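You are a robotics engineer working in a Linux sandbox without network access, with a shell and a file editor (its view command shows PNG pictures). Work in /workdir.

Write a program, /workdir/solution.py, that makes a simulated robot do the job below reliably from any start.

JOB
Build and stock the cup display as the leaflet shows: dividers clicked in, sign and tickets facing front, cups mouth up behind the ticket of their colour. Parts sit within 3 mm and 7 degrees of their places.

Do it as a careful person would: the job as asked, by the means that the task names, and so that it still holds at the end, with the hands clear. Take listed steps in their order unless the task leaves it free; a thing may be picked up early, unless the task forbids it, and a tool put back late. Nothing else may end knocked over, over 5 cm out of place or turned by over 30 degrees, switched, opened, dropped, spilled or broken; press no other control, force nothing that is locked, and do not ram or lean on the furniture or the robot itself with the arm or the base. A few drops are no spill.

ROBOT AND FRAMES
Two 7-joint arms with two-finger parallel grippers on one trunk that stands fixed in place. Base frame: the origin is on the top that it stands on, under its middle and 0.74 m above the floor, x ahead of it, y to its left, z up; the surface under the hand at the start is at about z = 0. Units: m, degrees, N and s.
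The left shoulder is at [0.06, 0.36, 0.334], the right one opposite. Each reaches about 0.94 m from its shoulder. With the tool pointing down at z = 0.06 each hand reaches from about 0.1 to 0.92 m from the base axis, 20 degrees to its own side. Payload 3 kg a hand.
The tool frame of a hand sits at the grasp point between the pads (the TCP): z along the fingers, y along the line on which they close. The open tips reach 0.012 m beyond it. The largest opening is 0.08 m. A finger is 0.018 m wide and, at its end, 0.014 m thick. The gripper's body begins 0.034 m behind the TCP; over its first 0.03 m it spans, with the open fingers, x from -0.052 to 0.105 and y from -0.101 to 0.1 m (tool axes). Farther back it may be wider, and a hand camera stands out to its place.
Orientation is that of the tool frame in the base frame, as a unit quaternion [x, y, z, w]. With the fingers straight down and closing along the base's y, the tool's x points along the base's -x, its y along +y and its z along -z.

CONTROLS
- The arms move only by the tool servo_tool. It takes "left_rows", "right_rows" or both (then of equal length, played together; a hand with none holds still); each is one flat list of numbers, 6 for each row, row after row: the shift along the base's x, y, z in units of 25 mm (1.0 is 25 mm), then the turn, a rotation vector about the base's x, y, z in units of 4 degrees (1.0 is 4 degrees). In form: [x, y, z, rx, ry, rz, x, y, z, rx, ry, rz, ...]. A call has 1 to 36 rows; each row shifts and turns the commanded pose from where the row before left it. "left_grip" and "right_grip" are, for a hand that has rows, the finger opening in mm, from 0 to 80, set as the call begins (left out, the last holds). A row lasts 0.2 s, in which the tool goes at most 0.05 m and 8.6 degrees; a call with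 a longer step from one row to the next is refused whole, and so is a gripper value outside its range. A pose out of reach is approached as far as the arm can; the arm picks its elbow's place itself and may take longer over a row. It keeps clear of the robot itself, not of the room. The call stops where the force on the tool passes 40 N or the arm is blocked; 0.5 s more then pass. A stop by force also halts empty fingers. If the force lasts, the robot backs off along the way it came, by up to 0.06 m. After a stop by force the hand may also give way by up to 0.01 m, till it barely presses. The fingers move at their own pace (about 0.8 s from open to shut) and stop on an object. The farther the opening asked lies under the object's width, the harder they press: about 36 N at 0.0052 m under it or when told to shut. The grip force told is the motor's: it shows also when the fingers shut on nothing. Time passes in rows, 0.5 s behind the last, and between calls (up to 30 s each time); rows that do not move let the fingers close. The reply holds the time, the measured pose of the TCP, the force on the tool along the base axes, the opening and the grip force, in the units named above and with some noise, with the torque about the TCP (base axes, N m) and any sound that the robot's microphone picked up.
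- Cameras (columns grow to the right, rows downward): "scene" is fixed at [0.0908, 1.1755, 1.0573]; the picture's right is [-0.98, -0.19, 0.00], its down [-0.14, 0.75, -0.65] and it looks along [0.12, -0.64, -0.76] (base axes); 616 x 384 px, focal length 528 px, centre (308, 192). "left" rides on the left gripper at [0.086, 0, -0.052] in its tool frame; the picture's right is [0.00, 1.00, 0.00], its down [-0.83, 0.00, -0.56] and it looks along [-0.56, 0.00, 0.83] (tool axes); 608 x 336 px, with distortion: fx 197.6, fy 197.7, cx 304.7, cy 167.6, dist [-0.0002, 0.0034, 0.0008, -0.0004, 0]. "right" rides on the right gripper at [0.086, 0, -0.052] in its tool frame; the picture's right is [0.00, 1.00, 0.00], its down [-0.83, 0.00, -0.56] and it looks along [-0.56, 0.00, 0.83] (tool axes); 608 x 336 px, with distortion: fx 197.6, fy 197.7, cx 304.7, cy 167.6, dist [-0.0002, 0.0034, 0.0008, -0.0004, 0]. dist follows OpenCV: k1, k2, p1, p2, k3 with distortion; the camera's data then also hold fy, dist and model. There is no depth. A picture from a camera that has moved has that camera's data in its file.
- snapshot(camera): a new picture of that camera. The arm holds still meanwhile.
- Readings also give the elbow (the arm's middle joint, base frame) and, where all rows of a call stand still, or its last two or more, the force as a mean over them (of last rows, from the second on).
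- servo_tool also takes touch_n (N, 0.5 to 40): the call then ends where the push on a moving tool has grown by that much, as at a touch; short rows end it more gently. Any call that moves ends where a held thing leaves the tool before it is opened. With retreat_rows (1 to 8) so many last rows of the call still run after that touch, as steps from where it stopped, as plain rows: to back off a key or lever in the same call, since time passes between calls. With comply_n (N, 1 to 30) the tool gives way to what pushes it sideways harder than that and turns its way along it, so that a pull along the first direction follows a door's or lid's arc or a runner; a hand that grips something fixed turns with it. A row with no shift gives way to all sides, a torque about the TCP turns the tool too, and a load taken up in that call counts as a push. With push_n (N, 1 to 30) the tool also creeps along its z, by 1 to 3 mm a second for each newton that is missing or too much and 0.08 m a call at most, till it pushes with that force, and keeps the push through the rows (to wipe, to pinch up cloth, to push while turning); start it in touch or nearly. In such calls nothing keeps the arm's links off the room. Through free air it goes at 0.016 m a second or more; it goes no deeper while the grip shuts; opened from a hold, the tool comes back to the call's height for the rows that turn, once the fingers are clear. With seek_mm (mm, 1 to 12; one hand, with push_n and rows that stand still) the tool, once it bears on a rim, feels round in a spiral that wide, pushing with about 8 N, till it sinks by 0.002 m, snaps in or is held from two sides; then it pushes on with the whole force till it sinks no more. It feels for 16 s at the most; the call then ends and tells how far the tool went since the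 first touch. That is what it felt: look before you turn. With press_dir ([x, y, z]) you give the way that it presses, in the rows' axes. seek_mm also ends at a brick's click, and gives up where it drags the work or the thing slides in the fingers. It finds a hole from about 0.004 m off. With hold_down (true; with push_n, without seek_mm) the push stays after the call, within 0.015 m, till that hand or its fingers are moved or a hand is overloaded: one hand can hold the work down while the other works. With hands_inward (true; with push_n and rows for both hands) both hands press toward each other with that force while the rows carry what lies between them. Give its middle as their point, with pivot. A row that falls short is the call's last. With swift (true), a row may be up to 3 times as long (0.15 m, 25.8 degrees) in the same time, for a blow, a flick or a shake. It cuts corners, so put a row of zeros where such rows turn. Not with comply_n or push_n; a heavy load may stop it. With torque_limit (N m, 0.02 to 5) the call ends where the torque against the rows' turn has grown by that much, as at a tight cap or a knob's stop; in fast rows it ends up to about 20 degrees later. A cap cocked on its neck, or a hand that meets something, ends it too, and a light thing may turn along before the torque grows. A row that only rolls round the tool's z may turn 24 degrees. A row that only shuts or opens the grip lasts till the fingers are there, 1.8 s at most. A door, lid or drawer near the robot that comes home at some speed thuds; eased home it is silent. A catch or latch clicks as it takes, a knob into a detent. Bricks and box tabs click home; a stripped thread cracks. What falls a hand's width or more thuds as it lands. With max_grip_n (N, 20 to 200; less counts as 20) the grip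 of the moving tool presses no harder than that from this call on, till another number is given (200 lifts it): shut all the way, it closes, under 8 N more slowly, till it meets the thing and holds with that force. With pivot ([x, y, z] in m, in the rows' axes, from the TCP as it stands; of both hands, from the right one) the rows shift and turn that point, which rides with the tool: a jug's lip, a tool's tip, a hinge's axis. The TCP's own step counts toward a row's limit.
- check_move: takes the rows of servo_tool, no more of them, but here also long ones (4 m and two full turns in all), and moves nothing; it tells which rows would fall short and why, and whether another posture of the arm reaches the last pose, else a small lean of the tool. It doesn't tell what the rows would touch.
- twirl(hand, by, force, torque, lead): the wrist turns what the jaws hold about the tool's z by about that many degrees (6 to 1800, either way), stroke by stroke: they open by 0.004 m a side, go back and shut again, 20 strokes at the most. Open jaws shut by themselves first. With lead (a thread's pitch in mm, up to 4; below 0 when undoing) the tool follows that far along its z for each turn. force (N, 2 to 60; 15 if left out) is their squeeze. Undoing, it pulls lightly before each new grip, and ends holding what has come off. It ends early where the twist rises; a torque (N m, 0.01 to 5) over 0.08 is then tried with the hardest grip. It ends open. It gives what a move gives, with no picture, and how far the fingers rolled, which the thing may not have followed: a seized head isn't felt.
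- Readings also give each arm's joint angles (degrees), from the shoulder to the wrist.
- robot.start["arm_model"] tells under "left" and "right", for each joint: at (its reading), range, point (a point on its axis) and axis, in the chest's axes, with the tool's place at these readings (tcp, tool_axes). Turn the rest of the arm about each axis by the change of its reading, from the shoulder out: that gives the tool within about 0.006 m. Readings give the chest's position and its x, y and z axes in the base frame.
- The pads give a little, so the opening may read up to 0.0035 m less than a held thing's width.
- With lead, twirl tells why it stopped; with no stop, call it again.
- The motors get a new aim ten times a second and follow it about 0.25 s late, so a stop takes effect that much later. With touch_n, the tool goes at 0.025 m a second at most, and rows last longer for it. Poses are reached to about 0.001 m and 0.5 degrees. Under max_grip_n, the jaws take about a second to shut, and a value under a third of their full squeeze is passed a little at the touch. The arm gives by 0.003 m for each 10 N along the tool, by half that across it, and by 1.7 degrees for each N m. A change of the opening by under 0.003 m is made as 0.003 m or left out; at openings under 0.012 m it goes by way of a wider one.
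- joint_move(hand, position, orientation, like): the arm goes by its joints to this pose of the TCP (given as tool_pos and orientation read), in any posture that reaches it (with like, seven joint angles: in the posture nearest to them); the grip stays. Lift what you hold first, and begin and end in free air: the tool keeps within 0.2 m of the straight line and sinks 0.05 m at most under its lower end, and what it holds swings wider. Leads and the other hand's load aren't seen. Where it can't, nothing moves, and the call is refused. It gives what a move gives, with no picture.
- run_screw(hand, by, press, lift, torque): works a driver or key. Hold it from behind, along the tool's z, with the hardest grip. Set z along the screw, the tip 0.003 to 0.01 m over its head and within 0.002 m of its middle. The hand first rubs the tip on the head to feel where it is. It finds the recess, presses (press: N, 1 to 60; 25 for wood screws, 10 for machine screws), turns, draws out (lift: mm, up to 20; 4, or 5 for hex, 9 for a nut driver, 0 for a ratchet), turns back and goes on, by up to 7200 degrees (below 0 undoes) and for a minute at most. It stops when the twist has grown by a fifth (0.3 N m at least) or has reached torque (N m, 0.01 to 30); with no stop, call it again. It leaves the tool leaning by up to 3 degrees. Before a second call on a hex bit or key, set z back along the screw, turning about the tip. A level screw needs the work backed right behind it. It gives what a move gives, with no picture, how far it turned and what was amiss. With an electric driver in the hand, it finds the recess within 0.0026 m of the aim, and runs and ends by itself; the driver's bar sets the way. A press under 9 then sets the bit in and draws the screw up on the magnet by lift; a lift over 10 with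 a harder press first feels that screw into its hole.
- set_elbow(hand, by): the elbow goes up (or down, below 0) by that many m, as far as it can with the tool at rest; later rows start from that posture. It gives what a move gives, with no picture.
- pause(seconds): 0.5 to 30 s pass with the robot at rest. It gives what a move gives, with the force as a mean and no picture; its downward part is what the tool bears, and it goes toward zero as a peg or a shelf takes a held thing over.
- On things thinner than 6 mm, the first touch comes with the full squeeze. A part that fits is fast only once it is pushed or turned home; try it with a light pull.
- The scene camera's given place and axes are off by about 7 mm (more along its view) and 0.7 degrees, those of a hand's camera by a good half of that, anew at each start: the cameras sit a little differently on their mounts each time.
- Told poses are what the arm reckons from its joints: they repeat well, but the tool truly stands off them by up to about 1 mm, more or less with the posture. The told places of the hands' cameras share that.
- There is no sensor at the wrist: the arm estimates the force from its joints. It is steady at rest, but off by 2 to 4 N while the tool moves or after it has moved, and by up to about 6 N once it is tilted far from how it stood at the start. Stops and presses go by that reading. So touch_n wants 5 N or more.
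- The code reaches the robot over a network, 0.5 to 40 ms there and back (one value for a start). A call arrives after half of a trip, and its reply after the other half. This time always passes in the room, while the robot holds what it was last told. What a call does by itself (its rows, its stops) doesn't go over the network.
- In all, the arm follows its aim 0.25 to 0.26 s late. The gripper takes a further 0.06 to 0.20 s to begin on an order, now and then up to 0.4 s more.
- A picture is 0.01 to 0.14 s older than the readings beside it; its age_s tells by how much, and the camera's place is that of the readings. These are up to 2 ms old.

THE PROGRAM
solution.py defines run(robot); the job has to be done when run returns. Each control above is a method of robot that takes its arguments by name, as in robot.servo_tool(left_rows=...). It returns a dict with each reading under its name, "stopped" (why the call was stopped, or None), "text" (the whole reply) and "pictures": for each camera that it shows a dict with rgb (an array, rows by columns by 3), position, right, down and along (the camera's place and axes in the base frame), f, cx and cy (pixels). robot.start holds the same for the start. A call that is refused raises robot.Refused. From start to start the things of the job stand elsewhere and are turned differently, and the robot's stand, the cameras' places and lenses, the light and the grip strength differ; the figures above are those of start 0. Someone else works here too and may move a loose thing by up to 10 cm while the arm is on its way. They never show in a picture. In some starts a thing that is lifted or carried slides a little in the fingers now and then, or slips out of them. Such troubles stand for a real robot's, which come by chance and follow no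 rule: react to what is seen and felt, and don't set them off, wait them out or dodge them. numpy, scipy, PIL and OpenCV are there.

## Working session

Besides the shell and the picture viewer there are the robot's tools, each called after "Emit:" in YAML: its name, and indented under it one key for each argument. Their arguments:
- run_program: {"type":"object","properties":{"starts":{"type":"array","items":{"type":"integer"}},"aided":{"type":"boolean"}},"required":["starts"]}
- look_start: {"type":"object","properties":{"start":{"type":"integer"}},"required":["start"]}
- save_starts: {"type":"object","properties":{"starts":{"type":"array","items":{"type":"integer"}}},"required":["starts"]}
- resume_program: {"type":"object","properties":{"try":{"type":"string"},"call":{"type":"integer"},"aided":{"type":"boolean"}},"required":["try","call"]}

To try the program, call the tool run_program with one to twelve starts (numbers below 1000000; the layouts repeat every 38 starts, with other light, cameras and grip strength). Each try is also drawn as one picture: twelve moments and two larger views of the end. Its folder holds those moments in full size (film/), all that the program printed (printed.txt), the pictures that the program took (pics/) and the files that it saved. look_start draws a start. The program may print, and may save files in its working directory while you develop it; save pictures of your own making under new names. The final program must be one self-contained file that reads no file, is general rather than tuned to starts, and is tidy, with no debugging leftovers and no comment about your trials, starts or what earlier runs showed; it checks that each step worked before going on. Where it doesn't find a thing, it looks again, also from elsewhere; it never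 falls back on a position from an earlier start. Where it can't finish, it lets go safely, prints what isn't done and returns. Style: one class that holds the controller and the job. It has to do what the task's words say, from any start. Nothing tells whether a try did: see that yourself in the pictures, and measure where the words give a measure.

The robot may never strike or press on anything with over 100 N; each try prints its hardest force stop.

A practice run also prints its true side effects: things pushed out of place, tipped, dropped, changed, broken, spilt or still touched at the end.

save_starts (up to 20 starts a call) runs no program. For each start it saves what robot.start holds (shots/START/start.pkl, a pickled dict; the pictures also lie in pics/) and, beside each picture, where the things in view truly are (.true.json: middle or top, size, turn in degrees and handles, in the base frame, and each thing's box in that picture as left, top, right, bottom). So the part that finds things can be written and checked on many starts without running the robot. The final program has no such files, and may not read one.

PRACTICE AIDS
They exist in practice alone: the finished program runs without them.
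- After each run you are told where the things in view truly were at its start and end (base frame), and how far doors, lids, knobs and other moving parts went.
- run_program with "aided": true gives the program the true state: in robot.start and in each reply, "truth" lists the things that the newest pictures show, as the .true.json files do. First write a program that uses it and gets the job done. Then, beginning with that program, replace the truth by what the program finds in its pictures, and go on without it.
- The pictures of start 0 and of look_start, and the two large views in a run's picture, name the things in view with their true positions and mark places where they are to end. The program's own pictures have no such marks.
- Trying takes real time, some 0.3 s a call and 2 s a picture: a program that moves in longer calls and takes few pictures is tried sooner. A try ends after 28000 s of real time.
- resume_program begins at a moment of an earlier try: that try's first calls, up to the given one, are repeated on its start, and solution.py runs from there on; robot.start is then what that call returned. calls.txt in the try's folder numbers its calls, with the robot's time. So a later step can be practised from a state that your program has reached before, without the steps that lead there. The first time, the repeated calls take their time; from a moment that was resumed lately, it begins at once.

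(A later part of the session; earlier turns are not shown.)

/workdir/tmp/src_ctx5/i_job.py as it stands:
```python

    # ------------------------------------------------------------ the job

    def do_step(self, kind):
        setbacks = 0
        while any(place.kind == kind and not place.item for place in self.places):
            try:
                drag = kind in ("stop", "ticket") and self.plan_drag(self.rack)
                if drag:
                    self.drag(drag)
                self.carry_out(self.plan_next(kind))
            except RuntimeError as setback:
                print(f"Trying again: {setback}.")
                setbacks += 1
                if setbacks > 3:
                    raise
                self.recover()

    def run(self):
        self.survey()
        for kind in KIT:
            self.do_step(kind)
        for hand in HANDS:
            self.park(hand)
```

```bash
cd /workdir && cat src/f_look.py src/g_handle.py
```

```text
    # ------------------------------------------------------------ looking

    def look(self, hand):
        self.servo(hand, rest=1)
        picture = self.robot.snapshot(camera=hand)["pictures"][hand]
        return view_of(hand, picture, self.tool(hand), self.mounts[hand], self.opening(hand), self.on_tool(hand))

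    def look_from(self, poses, hands=HANDS, enough=np.inf):
        """Pictures from those of the tool poses that an empty hand reaches, the nearer hand first."""
        views = []
        for pose in poses:
            for hand in sorted(hands, key=lambda hand: pose[1, 3] * MIRROR[hand][1]):
                if len(views) < enough and not self.load[hand] and self.go_to(hand, pose):
                    self.set_opening(hand, 0.08)
                    views.append(self.look(hand))
                    break
        return views

    def look_over_bench(self, azimuth=0):
        spots = [(0.49, y) for y in (0.1, 0.3, 0.5, 0.7)] + [(0.3, y) for y in (0.7, 0.5, 0.3, 0.1, -0.1, -0.3, -0.5)]
        spots += [(0.49, y) for y in (-0.5, -0.3, -0.1)]
        return self.look_from([looking_at(x, y, azimuth) for x, y in spots])

    def look_round(self, x, y):
        poses = [looking_at(x + dx, y + dy, azimuth, 12, 0.36) for azimuth in (0, 60, -60)
                 for dx, dy in ((0, 0.09), (0, -0.09), (0.1, 0))]
        return self.look_from(poses, enough=3)

    def find_tray(self, views):
        """Adds close views of what looks most like the tray and calibrates the cameras on it. Its pose, if it is the tray."""
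        def align():
            for hand in {view.hand for view in views}:
                align_by_pads([view for view in views if view.hand == hand])

        align()
        model = looks("tray")
        for _, pose in candidates(views, model.sought, *BENCH, model.yaws, 1):
            for hand in HANDS[::-1]:
                poses = [looking_at(*pose[:2, 3], azimuth, 20, 0.3) for azimuth in (90, -90, 45, -45, 0)]
                views += self.look_from(poses, [hand], enough=2)
            align()
            mounts, pose = calibrated(views, pose)
            if support(views, model.edges, pose)[0] > model.merit:
                self.mounts = mounts
                return pose
        return None

    def survey(self):
        """Finds the tray, how the cameras sit, the parts, and what else the arms must keep off."""
        views = []
        for azimuth in (0, 45, -45):
            views += self.look_over_bench(azimuth)
            if (pose := self.find_tray(views)) is not None:
                break
        else:
            raise RuntimeError("the tray is nowhere to be seen")
        self.tray, self.trouble = thing("tray", pose), pose[:2, 3]
        self.things, self.places = [self.tray], places_in(pose)
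        self.take_stock(views, *BENCH)
        if self.missing():
            views += self.look_over_bench(30)
            self.take_stock(views, *BENCH)
        self.fixtures = [TABLE, *WALLS, *self.obstacles(views)]

    def obstacles(self, views):
        """The leaflets on their stands and the tall things of other jobs."""
        feet = []
        for fit in sightings(views, "leaflet", (self.tray.pose[0, 3] + 0.15, BENCH[0][1]), BENCH[1], 12):
            if all(norm(fit.pose[:3, 3] - foot[:3, 3]) > 0.4 for foot in feet):
                feet.append(fit.pose)
        found = [leaflet_solid(foot) for foot in feet] or NOT_YET_SEEN[1:]
        columns = columns_over(views, *BENCH)
        known = found + [row for item in self.things for row in solids_of(item)]
        strange = solid_gaps(columns * (1, 1, 0) + (0, 0, 0.01), 0.0, known) > 0.022
        return found + [post(x, y, 0, height + 0.015, 0.012) for x, y, height in columns[strange]]

    # ------------------------------------------------------------ keeping track of the parts

    def missing(self):
        return [kind for kind, count in KIT.items() if sum(item.kind == kind for item in self.things) < count]

    def take_stock(self, views, low, high):
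        """Replaces what is known of the loose things between two corners of the table by what the views show."""
        def stays(item):
            x, y = (item.stand or item).pose[:2, 3]
            return item.place or item.kind in ("tray", "holder") or not (low[0] < x < high[0] and low[1] < y < high[1])

        self.things = [item for item in self.things if stays(item)]
        if not any(item is self.rack for item in self.things):
            for fit in sightings(views, "rack", low, high, 2)[:1]:
                self.read_rack(views, fit.pose)
        for kind, guises in (("sign", ["sign"]), ("cup", ["cup"]), ("divider", ["divider", "lying divider"])):
            fits = [fit for guise in guises if kind in self.missing() for fit in sightings(views, guise, low, high, 3 * KIT[kind])]
            for fit in sorted(fits, key=lambda fit: -fit.merit):
                others = [row for item in self.things if item.kind == kind for row in solids_of(item)]
                foot = np.array([[*fit.pose[:2, 3], 8 * MM]])
                if kind in self.missing() and solid_gaps(foot, 0.0, [WALLS[0], *others])[0] > 4 * MM:
                    self.note(views, kind, fit.pose)

    def note(self, views, kind, pose):
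        """Adds a sighted part to the known things."""
        item = thing(kind, pose, colour_of(views, pose) if kind == "cup" else None)
        if kind == "divider" and upright(item) and pose[0, 0] < 0:
            item.pose = measured(views, kind, pose @ turn("z", 180)).pose
        if kind == "sign":
            foot = apply(pose, (0, 0, -SIZE[kind][2] / 2))
            self.things = [other for other in self.things if other.kind != "holder"]
            self.things.append(thing("holder", planar(*foot[:2], yaw_of(pose))))
        if kind != "cup" or item.colour:
            self.things.append(item)

    def read_rack(self, views, pose):
        """Notes the rack and the cards in it. The tickets' prices face away from the stops."""
        def tickets(pose):
            shares = [{colour: measured(views, f"{colour} ticket", pose @ slot, (2, 1.5)).share for colour in LANES}
                      for slot in RACK_SLOTS["ticket"]]
            return [(max(share, key=share.get), pose @ slot)
                    for slot, share in zip(RACK_SLOTS["ticket"], shares) if max(share.values()) > 0.4]

        pose = max(pose, pose @ turn("z", 180), key=lambda pose: len(tickets(pose)))
        home = self.rack.home if self.rack and norm(self.rack.home[:3, 3] - pose[:3, 3]) < 0.05 else pose
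        self.rack = thing("rack", pose)
        self.rack.home = home
        self.things += [self.rack, *(thing("ticket", slot, colour, self.rack) for colour, slot in tickets(pose))]
        stops = sorted((measured(views, "stop", pose @ slot, (1.5,)).share, index) for index, slot in enumerate(RACK_SLOTS["stop"]))
        for share, index in stops[::-1]:
            if share > 0.3 and "stop" in self.missing():
                self.things.append(thing("stop", pose @ RACK_SLOTS["stop"][index], stand=self.rack))

    def look_again(self, hand, item):
        """Measures a part anew from just above it, with the camera of the hand that is to take it."""
        views = [self.look(hand)]
        whole = item.stand or item
        edges = np.vstack([moved(looks(guise_of(other)).edges, inverse(whole.pose) @ other.pose)
                           for other in self.things if other is whole or other.stand is whole])
        pose = fitted(views, edges, whole.pose, freedom_of(whole.kind, whole.pose), (6, 4, 3, 2, 1.5))
        if support(views, edges, pose)[0] < 0.35:
            raise RuntimeError(f"a {item.kind} is no longer where it was")
        self.move_stand(whole, pose)

    def check_placed(self, hand, item):
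        """Whether a part that was just let go stands where it should. A slot itself holds a card true."""
        if item.kind in ("divider", "stop"):
            return True
        views, guesses = [self.look(hand)], [item.pose]
        if item.kind == "sign":
            views = self.look_round(*item.pose[:2, 3])
            foot = shift(z=SIZE["sign"][2] / 2)
            guesses = [item.pose @ inverse(foot) @ turn("x", lean) @ foot for lean in range(-6, 7, 2)]
        fit = max((measured(views, guise_of(item), guess, (5, 3, 2, 1.5)) for guess in guesses), key=lambda fit: fit.evidence)
        if fit.share < 0.35:
            raise RuntimeError(f"a {item.kind} is not where it was let go")
        if item.kind == "ticket":
            return True
        aim, item.pose = item.pose, fit.pose
        return norm(fit.pose[:3, 3] - aim[:3, 3]) < TOLERANCE

    # ------------------------------------------------------------ choosing a grasp

    def approach(self, hand, item, stages, clearance):
        """The posture above the last of some low tool poses, each with its opening, from which the hand reaches all."""
        key = (hand, id(item), *((np.round(tool, 4) + 0.0).tobytes() for tool, _ in stages), stages[0][1])
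            if id(item) not in self.known:
                self.known[id(item)] = np.array(self.solids(without=[item]))
            self.known[key] = self.search_approach(hand, stages, self.known[id(item)], LIFT[item.kind], clearance)

    def search_approach(self, hand, stages, solids, lift, clearance):
        gap = FAR
        for tool, opening in stages:
            spheres = hand_spheres(opening)
            centres = np.array([apply(shift(z=up) @ tool, spheres[:, :3]) for up in (0, 0.008, 0.02)])
            gap = min(gap, solid_gaps(centres, spheres[:, 3], solids).min() - clearance)
            if gap < 0 or solid_gaps(centres, spheres[:, 3], ROBOT_SOLIDS).min() < 0:
                return None
        poses = [tool for tool, _ in stages]
        poses += [shift(z=share * lift) @ poses[-1] for share in (0.5, 1)]
        found = self.posture_for(hand, poses, BODY_SPHERES, solids, -0.01, RAISED)
        if found:
            found.cost += np.exp(-gap / (2 * MM))
            found.cost += 2 * sum(hand == other and np.abs(pose - poses[-1]).max() < 0.05 for other, pose in self.shunned)
        return found

    def way_to_take(self, hand, item, hold):
        clearance = min(1 * MM, (hold.opening - hold.width) / 2 - 1.5 * MM) if upright(item) else -0.5 * MM
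        return self.approach(hand, item, [(item.pose @ hold.pose, hold.opening)], clearance)

    def way_to_leave(self, hand, item, hold, place):
        """The cheapest way to leave the part at the place: its end pose, its leading side and the posture above."""
        ways = []
        for end, side in itertools.product(alike(item.kind, place.pose), hold.sides if place.slotted else (0,)):
            stages = [(shift(z=hold.drop * abs(side)) @ end @ hold.pose, hold.release)]
            if side:
                entry = pitched(item.kind, side, 0, 0, 4 * MM, ENTRY_PITCH[item.kind])
                stages.append((end @ entry @ hold.pose, hold.width))
            if side and item.kind == "divider":
                stages.insert(0, (fingertip_on(end, hold), 0))
            way = self.approach(hand, item, stages, -0.5 * MM if hold.drop else 0.5 * MM)
            if way:
                ways.append(SimpleNamespace(hand=hand, hold=hold, end=end, side=side, joints=way.joints, cost=way.cost))
        return min(ways, key=lambda way: way.cost, default=None)

    def plan_transfer(self, item, place, bound=np.inf):
        """The cheapest way in which one hand takes an upright part and leaves it at the place."""
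        best = None
        for hold, hand in itertools.product(grasps_from_above(item.kind) if upright(item) else (), HANDS):
            if hold.cost + 1.0 > bound:
                break
            leave = self.way_to_leave(hand, item, hold, place)
            take = leave and hold.cost + leave.cost < bound and self.way_to_take(hand, item, hold)
            if take and hold.cost + take.cost + leave.cost < bound:
                bound = hold.cost + take.cost + leave.cost
                best = SimpleNamespace(item=item, place=place, hand=hand, hold=hold, joints=take.joints,
                                       meeting=None, leave=leave, cost=bound)
        return best

    def plan_meeting(self, giver, first, second):
        """Where in the air, and in which postures, one hand can pass a part to the other."""
        taker, solids = OTHER[giver], self.solids() + [LOW_THINGS]
        back, wrist = shift(z=-BACK_OFF), np.array([(0, 0, -0.12, 0.01)])
        for pose in meeting_poses(giver, first, second):
            give = self.posture_for(giver, [pose @ first.pose @ back, pose @ first.pose],
                                    hand_spheres(first.opening), solids, TRAVEL_MARGIN, RAISED)
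            take = give and self.posture_for(taker, [pose @ second.pose, pose @ second.pose @ back],
                                             wrist, solids, TRAVEL_MARGIN, give.joints)
            if take and give.cost + take.cost < 2.5:
                return SimpleNamespace(give=give.joints, take=take.joints)
        return None

    def plan_handover(self, item, place, bound=np.inf):
        """A way in which one hand picks up a fallen part and the other takes it over by its top."""
        if upright(item):
            return None
        takes = [(hand, hold, self.way_to_take(hand, item, hold))
                 for hold, hand in itertools.product(grasps_when_fallen(item), HANDS)]
        takes = sorted((take for take in takes if take[2]), key=lambda take: take[1].cost + take[2].cost)
        for hand, first, take in takes:
            cost = first.cost + take.cost
            for second in grasps_from_above(item.kind) if cost < bound else ():
                leave = hands_apart(first, second) and self.way_to_leave(OTHER[hand], item, second, place)
                meeting = leave and self.plan_meeting(hand, first, second)
                if meeting:
                    return SimpleNamespace(item=item, place=place, hand=hand, hold=first, joints=take.joints,
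                                           meeting=meeting, leave=leave, cost=cost)
        return None

    def resting_spots(self, item):
        """Clear spots in and around the tray on which a part can stand for a while."""
        spots = [(x, y, SEAT) for y in LANES.values() for x in (-0.03, 0.03)]
        spots += [(x, y, 0) for x, y in ((0.15, -0.08), (0.15, 0), (0, -0.18), (0, 0.18), (0.08, 0.2), (0, 0.25))]
        others = self.solids(without=[item])[1:]
        for (x, y, z), yaw in itertools.product(spots, (0, 90, 180, 270)):
            pose = self.tray.pose @ planar(x, y, yaw, z + SIZE[item.kind][2] / 2)
            spheres = part_spheres(item.kind, shift(z=0.02) @ pose)
            if solid_gaps(spheres[:, :3], spheres[:, 3], others).min() > 10 * MM:
                yield SimpleNamespace(pose=pose, slotted=False)

    def plan_regrasp(self, item, place, bound=np.inf):
        """A way to stand a part on a spot from which it can be taken anew and brought to its place."""
        best, pose = None, item.pose
        for spot in self.resting_spots(item) if upright(item) else ():
            item.pose = spot.pose
            second = self.plan_transfer(item, place, bound - 1.0)
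            item.pose = pose
            first = second and self.plan_transfer(item, spot, bound - second.cost)
            if first:
                best, bound = first, first.cost + second.cost - 0.3
                best.cost += second.cost
        return best

    def ways_to_take(self, item):
        for hold, hand in itertools.product(grasps_from_above(item.kind), HANDS):
            way = self.way_to_take(hand, item, hold)
            if way and way.cost < 3:
                yield SimpleNamespace(item=item, hand=hand, hold=hold, joints=way.joints)

    def move_stand(self, stand, pose):
        """Notes that a rack or holder now stands elsewhere, with the parts in it."""
        for item in self.things:
            if item.stand is stand:
                item.pose = pose @ inverse(stand.pose) @ item.pose
        stand.pose, self.known = pose, {}

    def plan_drag(self, rack):
        """If a card is out of reach, a way to draw the rack a little by another, so that all are within reach."""
        cards = [item for item in self.things if item.stand is rack]
        self.known, here = {}, rack.pose
        reachable = [card for card in cards if next(self.ways_to_take(card), None)]
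        if len(reachable) in (0, len(cards)):
            return None
        handles = [way for card in reachable for way in itertools.islice(self.ways_to_take(card), 4)]
        others, plan = self.solids(without=[rack, *cards])[1:], None
        for distance, angle in itertools.product((0.025, 0.04), (0, 40, -40, 75, -75, 110)):
            step = apply(turn("z", angle), (distance, 0, 0)) + rack.home[:3, 3] - here[:3, 3]
            spheres = part_spheres("rack", frame(step) @ here)
            if not plan and solid_gaps(spheres[:, :3], spheres[:, 3], others).min() > 3 * MM:
                self.move_stand(rack, frame(step) @ here)
                if all(next(self.ways_to_take(card), None) for card in cards):
                    plan = next((way for way in handles if self.way_to_take(way.hand, way.item, way.hold)), None)
                if plan:
                    plan.step = step
                self.move_stand(rack, here)
        return plan

    def vacant(self, place, item):
        """Whether no other loose part lies on the place."""
        others = [row for other in self.things if other.kind in KIT and not other.place and other is not item
                  for row in solids_of(other)]
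        spheres = part_spheres(item.kind, place.pose)
        return solid_gaps(spheres[:, :3], spheres[:, 3], [WALLS[0], *others]).min() > 0

    def plan_next(self, kind):
        """The plan for the next part of a kind. The middle lane's card never goes in last, for want of room."""
        places = [place for place in self.places if place.kind == kind and not place.item]
        if kind in ("stop", "ticket") and len(places) == 2:
            places = [place for place in places if place.lane == 0] or places
        if kind == "divider":
            places = places[:1]
        loose = [item for item in self.things if item.kind == kind and not item.place]
        self.known = {}
        for planner, good_enough in ((self.plan_transfer, 2), (self.plan_handover, 2), (self.plan_regrasp, 6)):
            best = None
            if planner == self.plan_regrasp:
                middle = np.mean([item.pose[:3, 3] for item in loose] or [np.zeros(3)], 0)
                loose.sort(key=lambda item: norm(item.pose[:3, 3] - middle))
            for place, item in itertools.product(places, loose):
                if item.colour == place.colour and self.vacant(place, item) and not (best and best.cost < good_enough):
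                    best = planner(item, place, best.cost if best else np.inf) or best
            if best:
                return best
        raise RuntimeError(f"no way to bring a {kind} to its place")
```

```bash
cd /workdir && cat src/h_insert.py src/i_job.py dev.py probe.py
```

```text
    # ------------------------------------------------------------ taking and leaving

    def grip(self, hand, item, hold):
        """Shuts the fingers on a part. False if they end at another width than its own."""
        self.set_opening(hand, 0, max_grip_n=hold.force)
        self.load[hand] = SimpleNamespace(item=item, hold=hold, pose=inverse(hold.pose))
        if not self.holds(hand):
            self.load[hand] = None
            self.set_opening(hand, hold.opening)
        return bool(self.load[hand])

    def holds(self, hand):
        width = self.load[hand].hold.width
        return max(width - 12 * MM, width / 2) < self.opening(hand) < width + 2.5 * MM

    def check_load(self, hand):
        if self.load[hand] and not self.holds(hand):
            item, self.load[hand] = self.load[hand].item, None
            self.things = [other for other in self.things if other is not item]
            self.trouble = self.tool(hand)[:2, 3]
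            raise RuntimeError(f"a {item.kind} slipped out of the {hand} hand")

    def rise(self, hand, height):
        self.servo(hand, shift(z=min(height, 0.02)) @ self.aim[hand], pace=5 * MM)
        if height > 0.02:
            self.servo(hand, shift(z=height - 0.02) @ self.aim[hand])

    def reach_down(self, hand, tool, hold):
        """Lowers the open hand round a part. Where the fingers have little room, they feel for the gap."""
        narrow = hold.opening - hold.width < 4 * MM
        for aside in PROBES if narrow else PROBES[:1]:
            goal = tool @ shift(y=aside)
            if not self.servo(hand, shift(z=0.02 if narrow else 0.035) @ goal, touch_n=12):
                return False
            self.servo(hand, goal, touch_n=5 if narrow else 8, pace=3 * MM)
            if norm(self.tool(hand)[:3, 3] - goal[:3, 3]) < 2.5 * MM:
                return True
            if not self.now["stopped"]:
                return False
            self.rise(hand, 4 * MM)
        return False

    def take_hold(self, plan):
        hand, item, hold = plan.hand, plan.item, plan.hold
        self.trouble = item.pose[:2, 3]
        self.park(OTHER[hand])
        self.set_opening(hand, hold.opening)
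        self.travel(hand, plan.joints)
        self.look_again(hand, item)
        if not (self.reach_down(hand, item.pose @ hold.pose, hold) and self.grip(hand, item, hold)):
            self.rise(hand, LIFT[item.kind])
            raise RuntimeError(f"the {hand} hand missed a {item.kind}")

    def pick(self, plan):
        self.take_hold(plan)
        self.rise(plan.hand, LIFT[plan.item.kind])
        self.check_load(plan.hand)

    def drag(self, plan):
        hand, rack = plan.hand, plan.item.stand
        self.take_hold(plan)
        start = self.tool(hand)[:3, 3]
        self.servo(hand, frame(plan.step) @ self.aim[hand], touch_n=12, pace=4 * MM)
        self.move_stand(rack, frame((self.tool(hand)[:3, 3] - start) * (1, 1, 0)) @ rack.pose)
        self.set_opening(hand, plan.hold.release)
        self.load[hand] = None
        self.rise(hand, LIFT[plan.item.kind])

    def hand_over(self, plan):
        giver, taker, second = plan.hand, plan.leave.hand, plan.leave.hold
        self.travel(giver, plan.meeting.give)
        self.check_load(giver)
        self.set_opening(taker, second.opening)
        self.travel(taker, plan.meeting.take)
        tool = self.tool(giver) @ self.load[giver].pose @ second.pose
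        taken = self.servo(taker, tool, touch_n=8, pace=5 * MM) and self.grip(taker, plan.item, second)
        leaving = giver if taken else taker
        if taken:
            self.set_opening(giver, plan.hold.opening)
            self.load[giver] = None
        self.servo(leaving, self.aim[leaving] @ shift(z=-BACK_OFF), pace=0.01)
        self.park(leaving)
        if not taken:
            raise RuntimeError(f"the {taker} hand missed the {plan.item.kind} in the other hand")

    def feel(self, hand, goal):
        """Lowers the tool to the goal. True if it bears on something first, which one more short step has to confirm."""
        while not self.servo(hand, goal, touch_n=5, pace=1.2 * MM):
            here = self.tool(hand)
            if not self.now["stopped"]:
                raise RuntimeError(f"the {hand} arm fell short")
            self.servo(hand, shift(z=-2 * MM) @ here, rest=1)
            self.check_load(hand)
            if here[2, 3] - self.tool(hand)[2, 3] < 1 * MM:
                self.servo(hand, here)
                return True
            if self.tool(hand)[2, 3] < goal[2, 3]:
                break
        return False

    def insert(self, hand, end, side):
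        """Sets one lower corner into the slot, slides it to the slot's end, levels the part and lowers it."""
        load = self.load[hand]
        kind, pitch = load.item.kind, ENTRY_PITCH[load.item.kind]

        def tool_at(along, across, sink, pitch=pitch):
            return end @ pitched(kind, side, along, across, sink, pitch) @ inverse(load.pose)

        def felt():
            return slot_offsets(kind, side, inverse(end) @ self.tool(hand) @ load.pose)

        # The part may have slid in the fingers: a touch beyond the slot's end tells how low it hangs.
        if not self.servo(hand, tool_at(4 * MM, 0, -20 * MM), touch_n=12):
            raise RuntimeError(f"the {kind} met something above its slot")
        if self.feel(hand, tool_at(4 * MM, 0, 2.5 * MM)):
            load.pose = load.pose @ shift(z=felt()[2])
        for across in PROBES:
            self.servo(hand, tool_at(*felt()[:2], -3 * MM), tool_at(-ENTRY_INSET, across, -3 * MM), pace=3 * MM)
            if not self.feel(hand, tool_at(-ENTRY_INSET, across, 4 * MM)) or felt()[2] > 2 * MM:
                break
        else:
            raise RuntimeError(f"the {kind} did not find its slot")
        sink = min(felt()[2] - 0.5 * MM, 3.5 * MM)
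        for _ in range(3):
            if felt()[0] < -1.5 * MM:
                self.servo(hand, tool_at(6 * MM, across, sink), touch_n=5, pace=1 * MM)
        along = felt()[0]
        self.servo(hand, tool_at(along, across, sink, 0), pace=2 * MM)
        if kind == "sign":
            # Left upright it might fall back in its wide slot, so it is leant on the front lip.
            across += 3.2 * MM
            self.servo(hand, tool_at(along, across, sink, 0), pace=2 * MM)
        bottom = SLOT_DEPTH - load.hold.drop
        self.feel(hand, tool_at(along - 0.3 * MM, across, bottom + (0 if load.hold.drop else 3 * MM), 0))
        if felt()[2] < bottom - 4 * MM:
            raise RuntimeError(f"the {kind} jams in its slot")

    def click_in(self, hand, leave):
        """Presses on a divider with one shut finger, ever harder, until it is heard to snap home."""
        tool = fingertip_on(leave.end, leave.hold)
        self.set_opening(hand, 0, max_grip_n=200)
        self.servo(hand, shift(z=0.012) @ tool, touch_n=12)
        if self.feel(hand, shift(z=-4 * MM) @ tool):
            touching = self.tool(hand)
            for depth in np.arange(7, 17, 2) * MM:
                if self.snapped or not self.servo(hand, shift(z=-depth) @ touching, pace=2 * MM, rest=2):
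                    break
        self.servo(hand, shift(z=0.05) @ tool, pace=0.01)
        if not self.snapped:
            raise RuntimeError("a divider did not click in")

    def set_down(self, hand, end):
        tool = end @ inverse(self.load[hand].pose)
        if not self.servo(hand, shift(z=0.02) @ tool, touch_n=8, pace=0.01):
            raise RuntimeError("the part met something above its place")
        self.feel(hand, shift(z=-3 * MM) @ tool)

    def put(self, leave):
        hand = leave.hand
        item = self.load[hand].item
        self.travel(hand, leave.joints)
        self.trouble = leave.end[:2, 3]
        self.check_load(hand)
        if leave.side:
            self.insert(hand, leave.end, leave.side)
        else:
            self.set_down(hand, leave.end)
        self.set_opening(hand, leave.hold.release)
        self.load[hand], item.pose, item.stand = None, leave.end, None
        self.rise(hand, LIFT[item.kind])

    def put_back(self, hand):
        """Frees a hand that could not finish: the part goes back to where it was, or onto a clear spot."""
        item, hold = self.load[hand].item, self.load[hand].hold
        origin = [] if item.stand else [SimpleNamespace(pose=item.pose, slotted=item.kind == "sign")]
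        self.known = {}
        for spot in itertools.chain(origin, self.resting_spots(item)):
            if leave := self.way_to_leave(hand, item, hold, spot):
                return self.put(leave)
        raise RuntimeError(f"there is nowhere to leave the {item.kind}")

    def carry_out(self, plan):
        item, leave = plan.item, plan.leave
        self.pick(plan)
        if plan.meeting:
            self.hand_over(plan)
        self.snapped = False
        self.put(leave)
        final = any(plan.place is place for place in self.places)
        if final and item.kind == "divider" and not self.snapped:
            self.click_in(leave.hand, leave)
        if self.check_placed(leave.hand, item) and final:
            plan.place.item, item.place = item, plan.place

    # ------------------------------------------------------------ the job

    def recover(self):
        """Gets the hands clear and empty, and looks where things are now: round the trouble first, then all over the bench."""
        for hand in HANDS:
            self.servo(hand, rest=2)
            if self.tool(hand)[2, 3] < 0.1 or self.load[hand]:
                self.rise(hand, 0.05)
            with contextlib.suppress(RuntimeError):
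                self.check_load(hand)
            if self.load[hand]:
                self.put_back(hand)
        x, y = self.trouble
        self.take_stock(self.look_round(x, y), (x - 0.16, y - 0.16), (x + 0.16, y + 0.16))
        if self.missing():
            self.take_stock(self.look_over_bench(), *BENCH)

    def do_step(self, kind):
        setbacks = 0
        while any(place.kind == kind and not place.item for place in self.places):
            try:
                drag = kind in ("stop", "ticket") and self.plan_drag(self.rack)
                if drag:
                    self.drag(drag)
                self.carry_out(self.plan_next(kind))
            except RuntimeError as setback:
                print(f"Trying again: {setback}.")
                setbacks += 1
                self.shunned.append(self.last_goal)
                if setbacks > 3:
                    raise
                self.recover()

    def run(self):
        self.survey()
        for kind in KIT:
            self.do_step(kind)
        for hand in HANDS:
            self.park(hand)


# ======== development only
import time as _time, pickle as _pickle, traceback as _tb
np.set_printoptions(suppress=True,linewidth=200)
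_LOG=None
def log(*a):
    global _LOG
    if _LOG is None: _LOG=open('log.txt','w')
    _LOG.write(' '.join(str(x) for x in a)+'\n'); _LOG.flush()
def mm(v): return (np.asarray(v)*1000).round(1)
def extra(s): return [l[:90] for l in s.now['text'].split('\n') if not l.startswith(('left_','right_','time_s','chest','left joints','right joints','stop'))]
def show(s,h,tag=''):
    d,r=step_between(s.aim[h],s.tool(h))
    log(tag,h[0],mm(s.tool(h)[:3,3]),'e',mm(d),r.round(1),'F',np.round(s.now[h+'_ft_force']).astype(int),'w',mm(s.opening(h)),(s.now['stopped'] or '')[:110],extra(s) or '')
def truth_of(reply):
    T=reply.get('truth',[]); return T['things'] if isinstance(T,dict) else T
def truth_things(T):
    out=[]
    for t in T:
        n=t['name'];c=t['centre'];col=next((k for k in LANES if k in n),None); it=None
        if 'divider' in n: it=thing('divider',planar(c[0],c[1],t['yaw']+90,c[2])@turn('x',t['tilt']*(t['tilt']>45)))
        elif 'front stop' in n: it=thing('stop',planar(c[0],c[1],t['yaw']+180,c[2]))
        elif 'price ticket' in n: it=thing('ticket',planar(c[0],c[1],t['yaw']+180,c[2]),col)
        elif n=='header sign': it=thing('sign',planar(c[0],c[1],t['yaw']+180,c[2]))
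        elif n.startswith('small') and n.endswith('cup'): it=thing('cup',planar(c[0],c[1],0,c[2]),col)
        if it: it.raw=(t['yaw'],t['tilt']); out.append(it)
    return out
def hdesc(h):
    h=SimpleNamespace(**vars(h))
    z=h.pose[:3,2]
    return f"w{h.width*1000:.0f} lean{np.degrees(np.arccos(min(1,-z[2]))):.0f} at{mm(h.pose[:3,3]).astype(int).tolist()} op{h.opening*1000:.0f}".replace(', ',',')
def desc(p):
    if not p: return None
    return f"{p.item.kind} {p.item.colour or ''} {mm(p.item.pose[:2,3])} {p.hand[0]} {hdesc(p.hold)}"+(f" -> {hdesc(p.leave.hold)}" if p.meeting else '')+f" to {mm(p.leave.end[:2,3])} side{p.leave.side} c{p.cost:.1f}"
def camera_pose(position,azimuth,lean):
    return frame(position)@turn('z',azimuth)@turn('y',34-lean)@DOWN@shift(*-CAMERA[:3,3])
def trace():
    "log every low servo call"
    old=CupDisplay.servo
    def servo(s,hand,*poses,**k):
        r=old(s,hand,*poses,**k); c=getattr(s,'ctx',None)
        if c:
            end,side=c; L=s.load[hand]; P=inverse(end)@s.tool(hand)@L.pose
            log('   ',mm(slot_offsets(L.item.kind,side,P)),'rot',Rotation.from_matrix(P[:3,:3]).as_rotvec(degrees=True).round(1),'F',(end[:3,:3].T@s.now[hand+'_ft_force']).round().astype(int),'w',mm(s.opening(hand)),'seek' if 'seek_mm' in k else '',(s.now['stopped'] or '')[29:60],[e for e in extra(s) if 'heard' in e] or '')
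        elif s.now['stopped'] or extra(s): show(s,hand,'  !')
        return r
    CupDisplay.servo=servo
    ins=CupDisplay.insert
    def insert(s,hand,end,side):
        s.ctx=(end,side)
        try: return ins(s,hand,end,side)
        finally: s.ctx=None
    CupDisplay.insert=insert
    co=CupDisplay.carry_out
    def carry_out(s,p):
        log(f"[{s.now['time_s']:.0f}s {_time.time()-T0:.0f}r]",desc(p)); return co(s,p)
    CupDisplay.carry_out=carry_out
T0=_time.time()
def complete(things):
    "fill in the rack, the holder and cards missing from the truth"
    t=next((t for t in things if t.kind=='ticket'),None)
    if t is None: return things
    R=t.pose@shift(-{'green':1,'red':0,'yellow':-1}[t.colour]*.068,-.024); R[2,3]=0
    new=[thing('ticket',R@shift(k*.068,.024,.023),c) for c,k in (('green',1),('red',0),('yellow',-1))]+[thing('stop',R@shift(k*.068,-.024,.03)) for k in (1,0,-1)]
    keep=[]
    for t in things+new:
        if not any(o.kind==t.kind and norm(o.pose[:3,3]-t.pose[:3,3])<.006 for o in keep): keep.append(t)
    keep.append(thing('rack',R))
    for t in keep:
        if t.kind in('stop','ticket') and np.abs(apply(inverse(R),t.pose[:3,3])[:2]).tolist()<[.08,.03] and abs(apply(inverse(R),t.pose[:3,3])[1])<.03: t.stand=keep[-1]
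    for t in things:
        if t.kind=='sign': H=t.pose.copy(); H[2,3]=0; keep.append(thing('holder',H)); break
    return keep
SEEN={}; LIMIT=2500
_look=CupDisplay.look
def look(s,h):
    class R:
        def __getattr__(_,n): return getattr(robot,n)
        def snapshot(_,camera):
            r=robot.snapshot(camera=camera); LAST['keys']=list(r); s.truth=truth_things(truth_of(r))
            for t in truth_of(r): SEEN[(t['name'],tuple(t['centre']))]=t
            return r
    robot,s.robot=s.robot,R()
    try: v=_look(s,h)
    finally: s.robot=robot
    META.append(dict(h=h,opening=v.opening,pose=v.pose.tolist(),tool=v.tool.tolist(),tag=getattr(s,'tag',''),load=s.load[h] and (s.load[h].item.kind,s.load[h].item.colour,s.load[h].pose.tolist()),
                     things=[(t.kind,t.colour,t.pose.tolist(),bool(t.place)) for t in s.things],truth=[(t.kind,t.colour,t.pose.tolist(),t.raw) for t in s.truth]))
    return v
META=[]; LAST={}
def dump():
    import json; json.dump(META,open('meta.json','w'))
def nearest(seen,item,pos):
    c=[t for t in seen if t.kind==item.kind and t.colour==item.colour]
    return min(c,key=lambda t:norm(t.pose[:3,3]-pos),default=None)
def err(seen,item,P=None):
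    P=item.pose if P is None else P; t=nearest(seen,item,P[:3,3])
    if not t or norm(t.pose[:3,3]-P[:3,3])>.03: return None,'?'
    d=P[:3,:3].T@(t.pose[:3,3]-P[:3,3]); return norm(d),f"{mm(d).tolist()} y{(yaw_of(t.pose)-yaw_of(P)+90)%180-90 if item.kind!='cup' else 0:.0f} t{t.raw[1]}".replace(', ',',')
def wrap(name,after,before=None):
    old=getattr(CupDisplay,name)
    def f(s,*a,**k):
        s.tag=name; b=before and before(s,*a); r=old(s,*a,**k); s.result,s.before=r,b; after(s,*a); return r
    setattr(CupDisplay,name,f)
_support=support
def support(*a):
    LAST['share']=r=_support(*a); return r
def after_survey(s):
    T=truth_things(SEEN.values()); E=[err(T,t) for t in s.things if t.kind in KIT]
    log('SURVEY tray',mm(s.tray.pose[:2,3]),'%.2f'%yaw_of(s.tray.pose),'missing',s.missing(),'maxerr',mm(max([e for e,_ in E if e is not None] or [0])),'unmatched',sum(e is None for e,_ in E),'fixtures',len(s.fixtures),'lying',sum(t.kind=='divider' and not upright(t) for t in s.things),f"{s.now['time_s']:.0f}s {_time.time()-T0:.0f}r")
def after_again(s,h,item): log('  seen',item.kind,err(s.truth,item)[1],'share %.2f'%LAST['share'][0])
def after_placed(s,h,item):
    if item.kind in('divider','stop'): s.look(h)
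    e,t=err(s.truth,item,s.before); log('  placed',item.kind,t,'fit',mm((inverse(s.before)@item.pose)[:3,3]),'share %.2f'%LAST['share'][0],s.result,'BAD' if e and e>.0027 else ''); dump()
CupDisplay.look=look
wrap('survey',after_survey); wrap('look_again',after_again); wrap('check_placed',after_placed,lambda s,h,item:item.pose)
_rec=CupDisplay.recover
def recover(s):
    log(f"  RECOVER {s.now['time_s']:.0f}s",_tb.format_exc().splitlines()[-1],(s.now['stopped'] or '')[:90],[(h[0],mm(s.tool(h)[:3,3]),mm(s.opening(h))) for h in HANDS if s.tool(h)[2,3]<.4]); s.tag='recover'; SEEN.clear(); old=list(s.things)
    try: _rec(s)
    finally: dump()
    for t in truth_things(SEEN.values()):
        e=min((norm(o.pose[:3,3]-t.pose[:3,3]) for o in old if o.kind==t.kind),default=1)
        if e>.004: log('    truth',t.kind,t.colour,mm(t.pose[:3,3]),t.raw,'off',mm(e),'now',mm(min((norm(o.pose[:3,3]-t.pose[:3,3]) for o in s.things if o.kind==t.kind),default=1)))
    log('    missing',s.missing())
CupDisplay.recover=recover
_feel=CupDisplay.feel
def feel(s,h,goal):
    c,s.ctx=getattr(s,'ctx',None),None; s.quiet=[]
    try: r=_feel(s,h,goal)
    finally: q,s.quiet,s.ctx=s.quiet,None,c
    if c:
        end,side=c; L=s.load[h]; log('    feel',r,mm(slot_offsets(L.item.kind,side,inverse(end)@s.tool(h)@L.pose)),q)
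    else: log('    feel',r,'left',mm(s.tool(h)[2,3]-goal[2,3]),q)
    return r
CupDisplay.feel=feel
_servo=CupDisplay.servo
def servo(s,h,*poses,**k):
    z=s.tool(h)[2,3]; sn=s.snapped; r=_servo(s,h,*poses,**k); heard=[e for e in extra(s) if 'heard' in e]
    if getattr(s,'quiet',None) is not None:
        if k.get('rest'): s.quiet.append((float(mm(z-s.tool(h)[2,3])),round(s.now[h+'_ft_force'][2])))
        if heard: s.quiet.append(heard)
    elif getattr(s,'tag','')=='click_in' and k.get('rest')==2: log('    press',mm(s.tool(h)[2,3]),np.round(s.now[h+'_ft_force']).astype(int),heard or '')
    elif getattr(s,'ctx',None) and k.get('touch_n')==5:
        end,side=s.ctx; L=s.load[h]; log('    along',r,mm(slot_offsets(L.item.kind,side,inverse(end)@s.tool(h)@L.pose)))
    elif s.now['stopped'] or extra(s): show(s,h,'  !')
    return r
CupDisplay.servo=servo
_insert=CupDisplay.insert
def insert(s,hand,end,side):
    s.ctx=(end,side); p=s.load[hand].pose; L=s.load[hand]
    try: return _insert(s,hand,end,side)
    finally:
        s.ctx=None; d=(inverse(p)@L.pose)[2,3]
        if abs(d)>.002: log('    SLID',mm(d))
CupDisplay.insert=insert
wrap('click_in',lambda *a:None)
_co=CupDisplay.carry_out
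def carry_out(s,p):
    if s.now['time_s']>LIMIT: raise SystemExit(LAST['keys'])
    log(f"[{s.now['time_s']:.0f}s {_time.time()-T0:.0f}r]",desc(p)); return _co(s,p)
CupDisplay.carry_out=carry_out
def run(robot):
    s=CupDisplay(robot); LAST['s']=s
    try:
        s.survey()
        for kind in KIT:
            try: s.do_step(kind)
            except RuntimeError as e: log('GIVE UP',kind,e)
        for h in HANDS: s.park(h)
    except BaseException: log('CRASH',_tb.format_exc()[-700:])
    dump(); log('end',s.now['time_s'],round(_time.time()-T0),'placed',sum(bool(p.item) for p in s.places))
```

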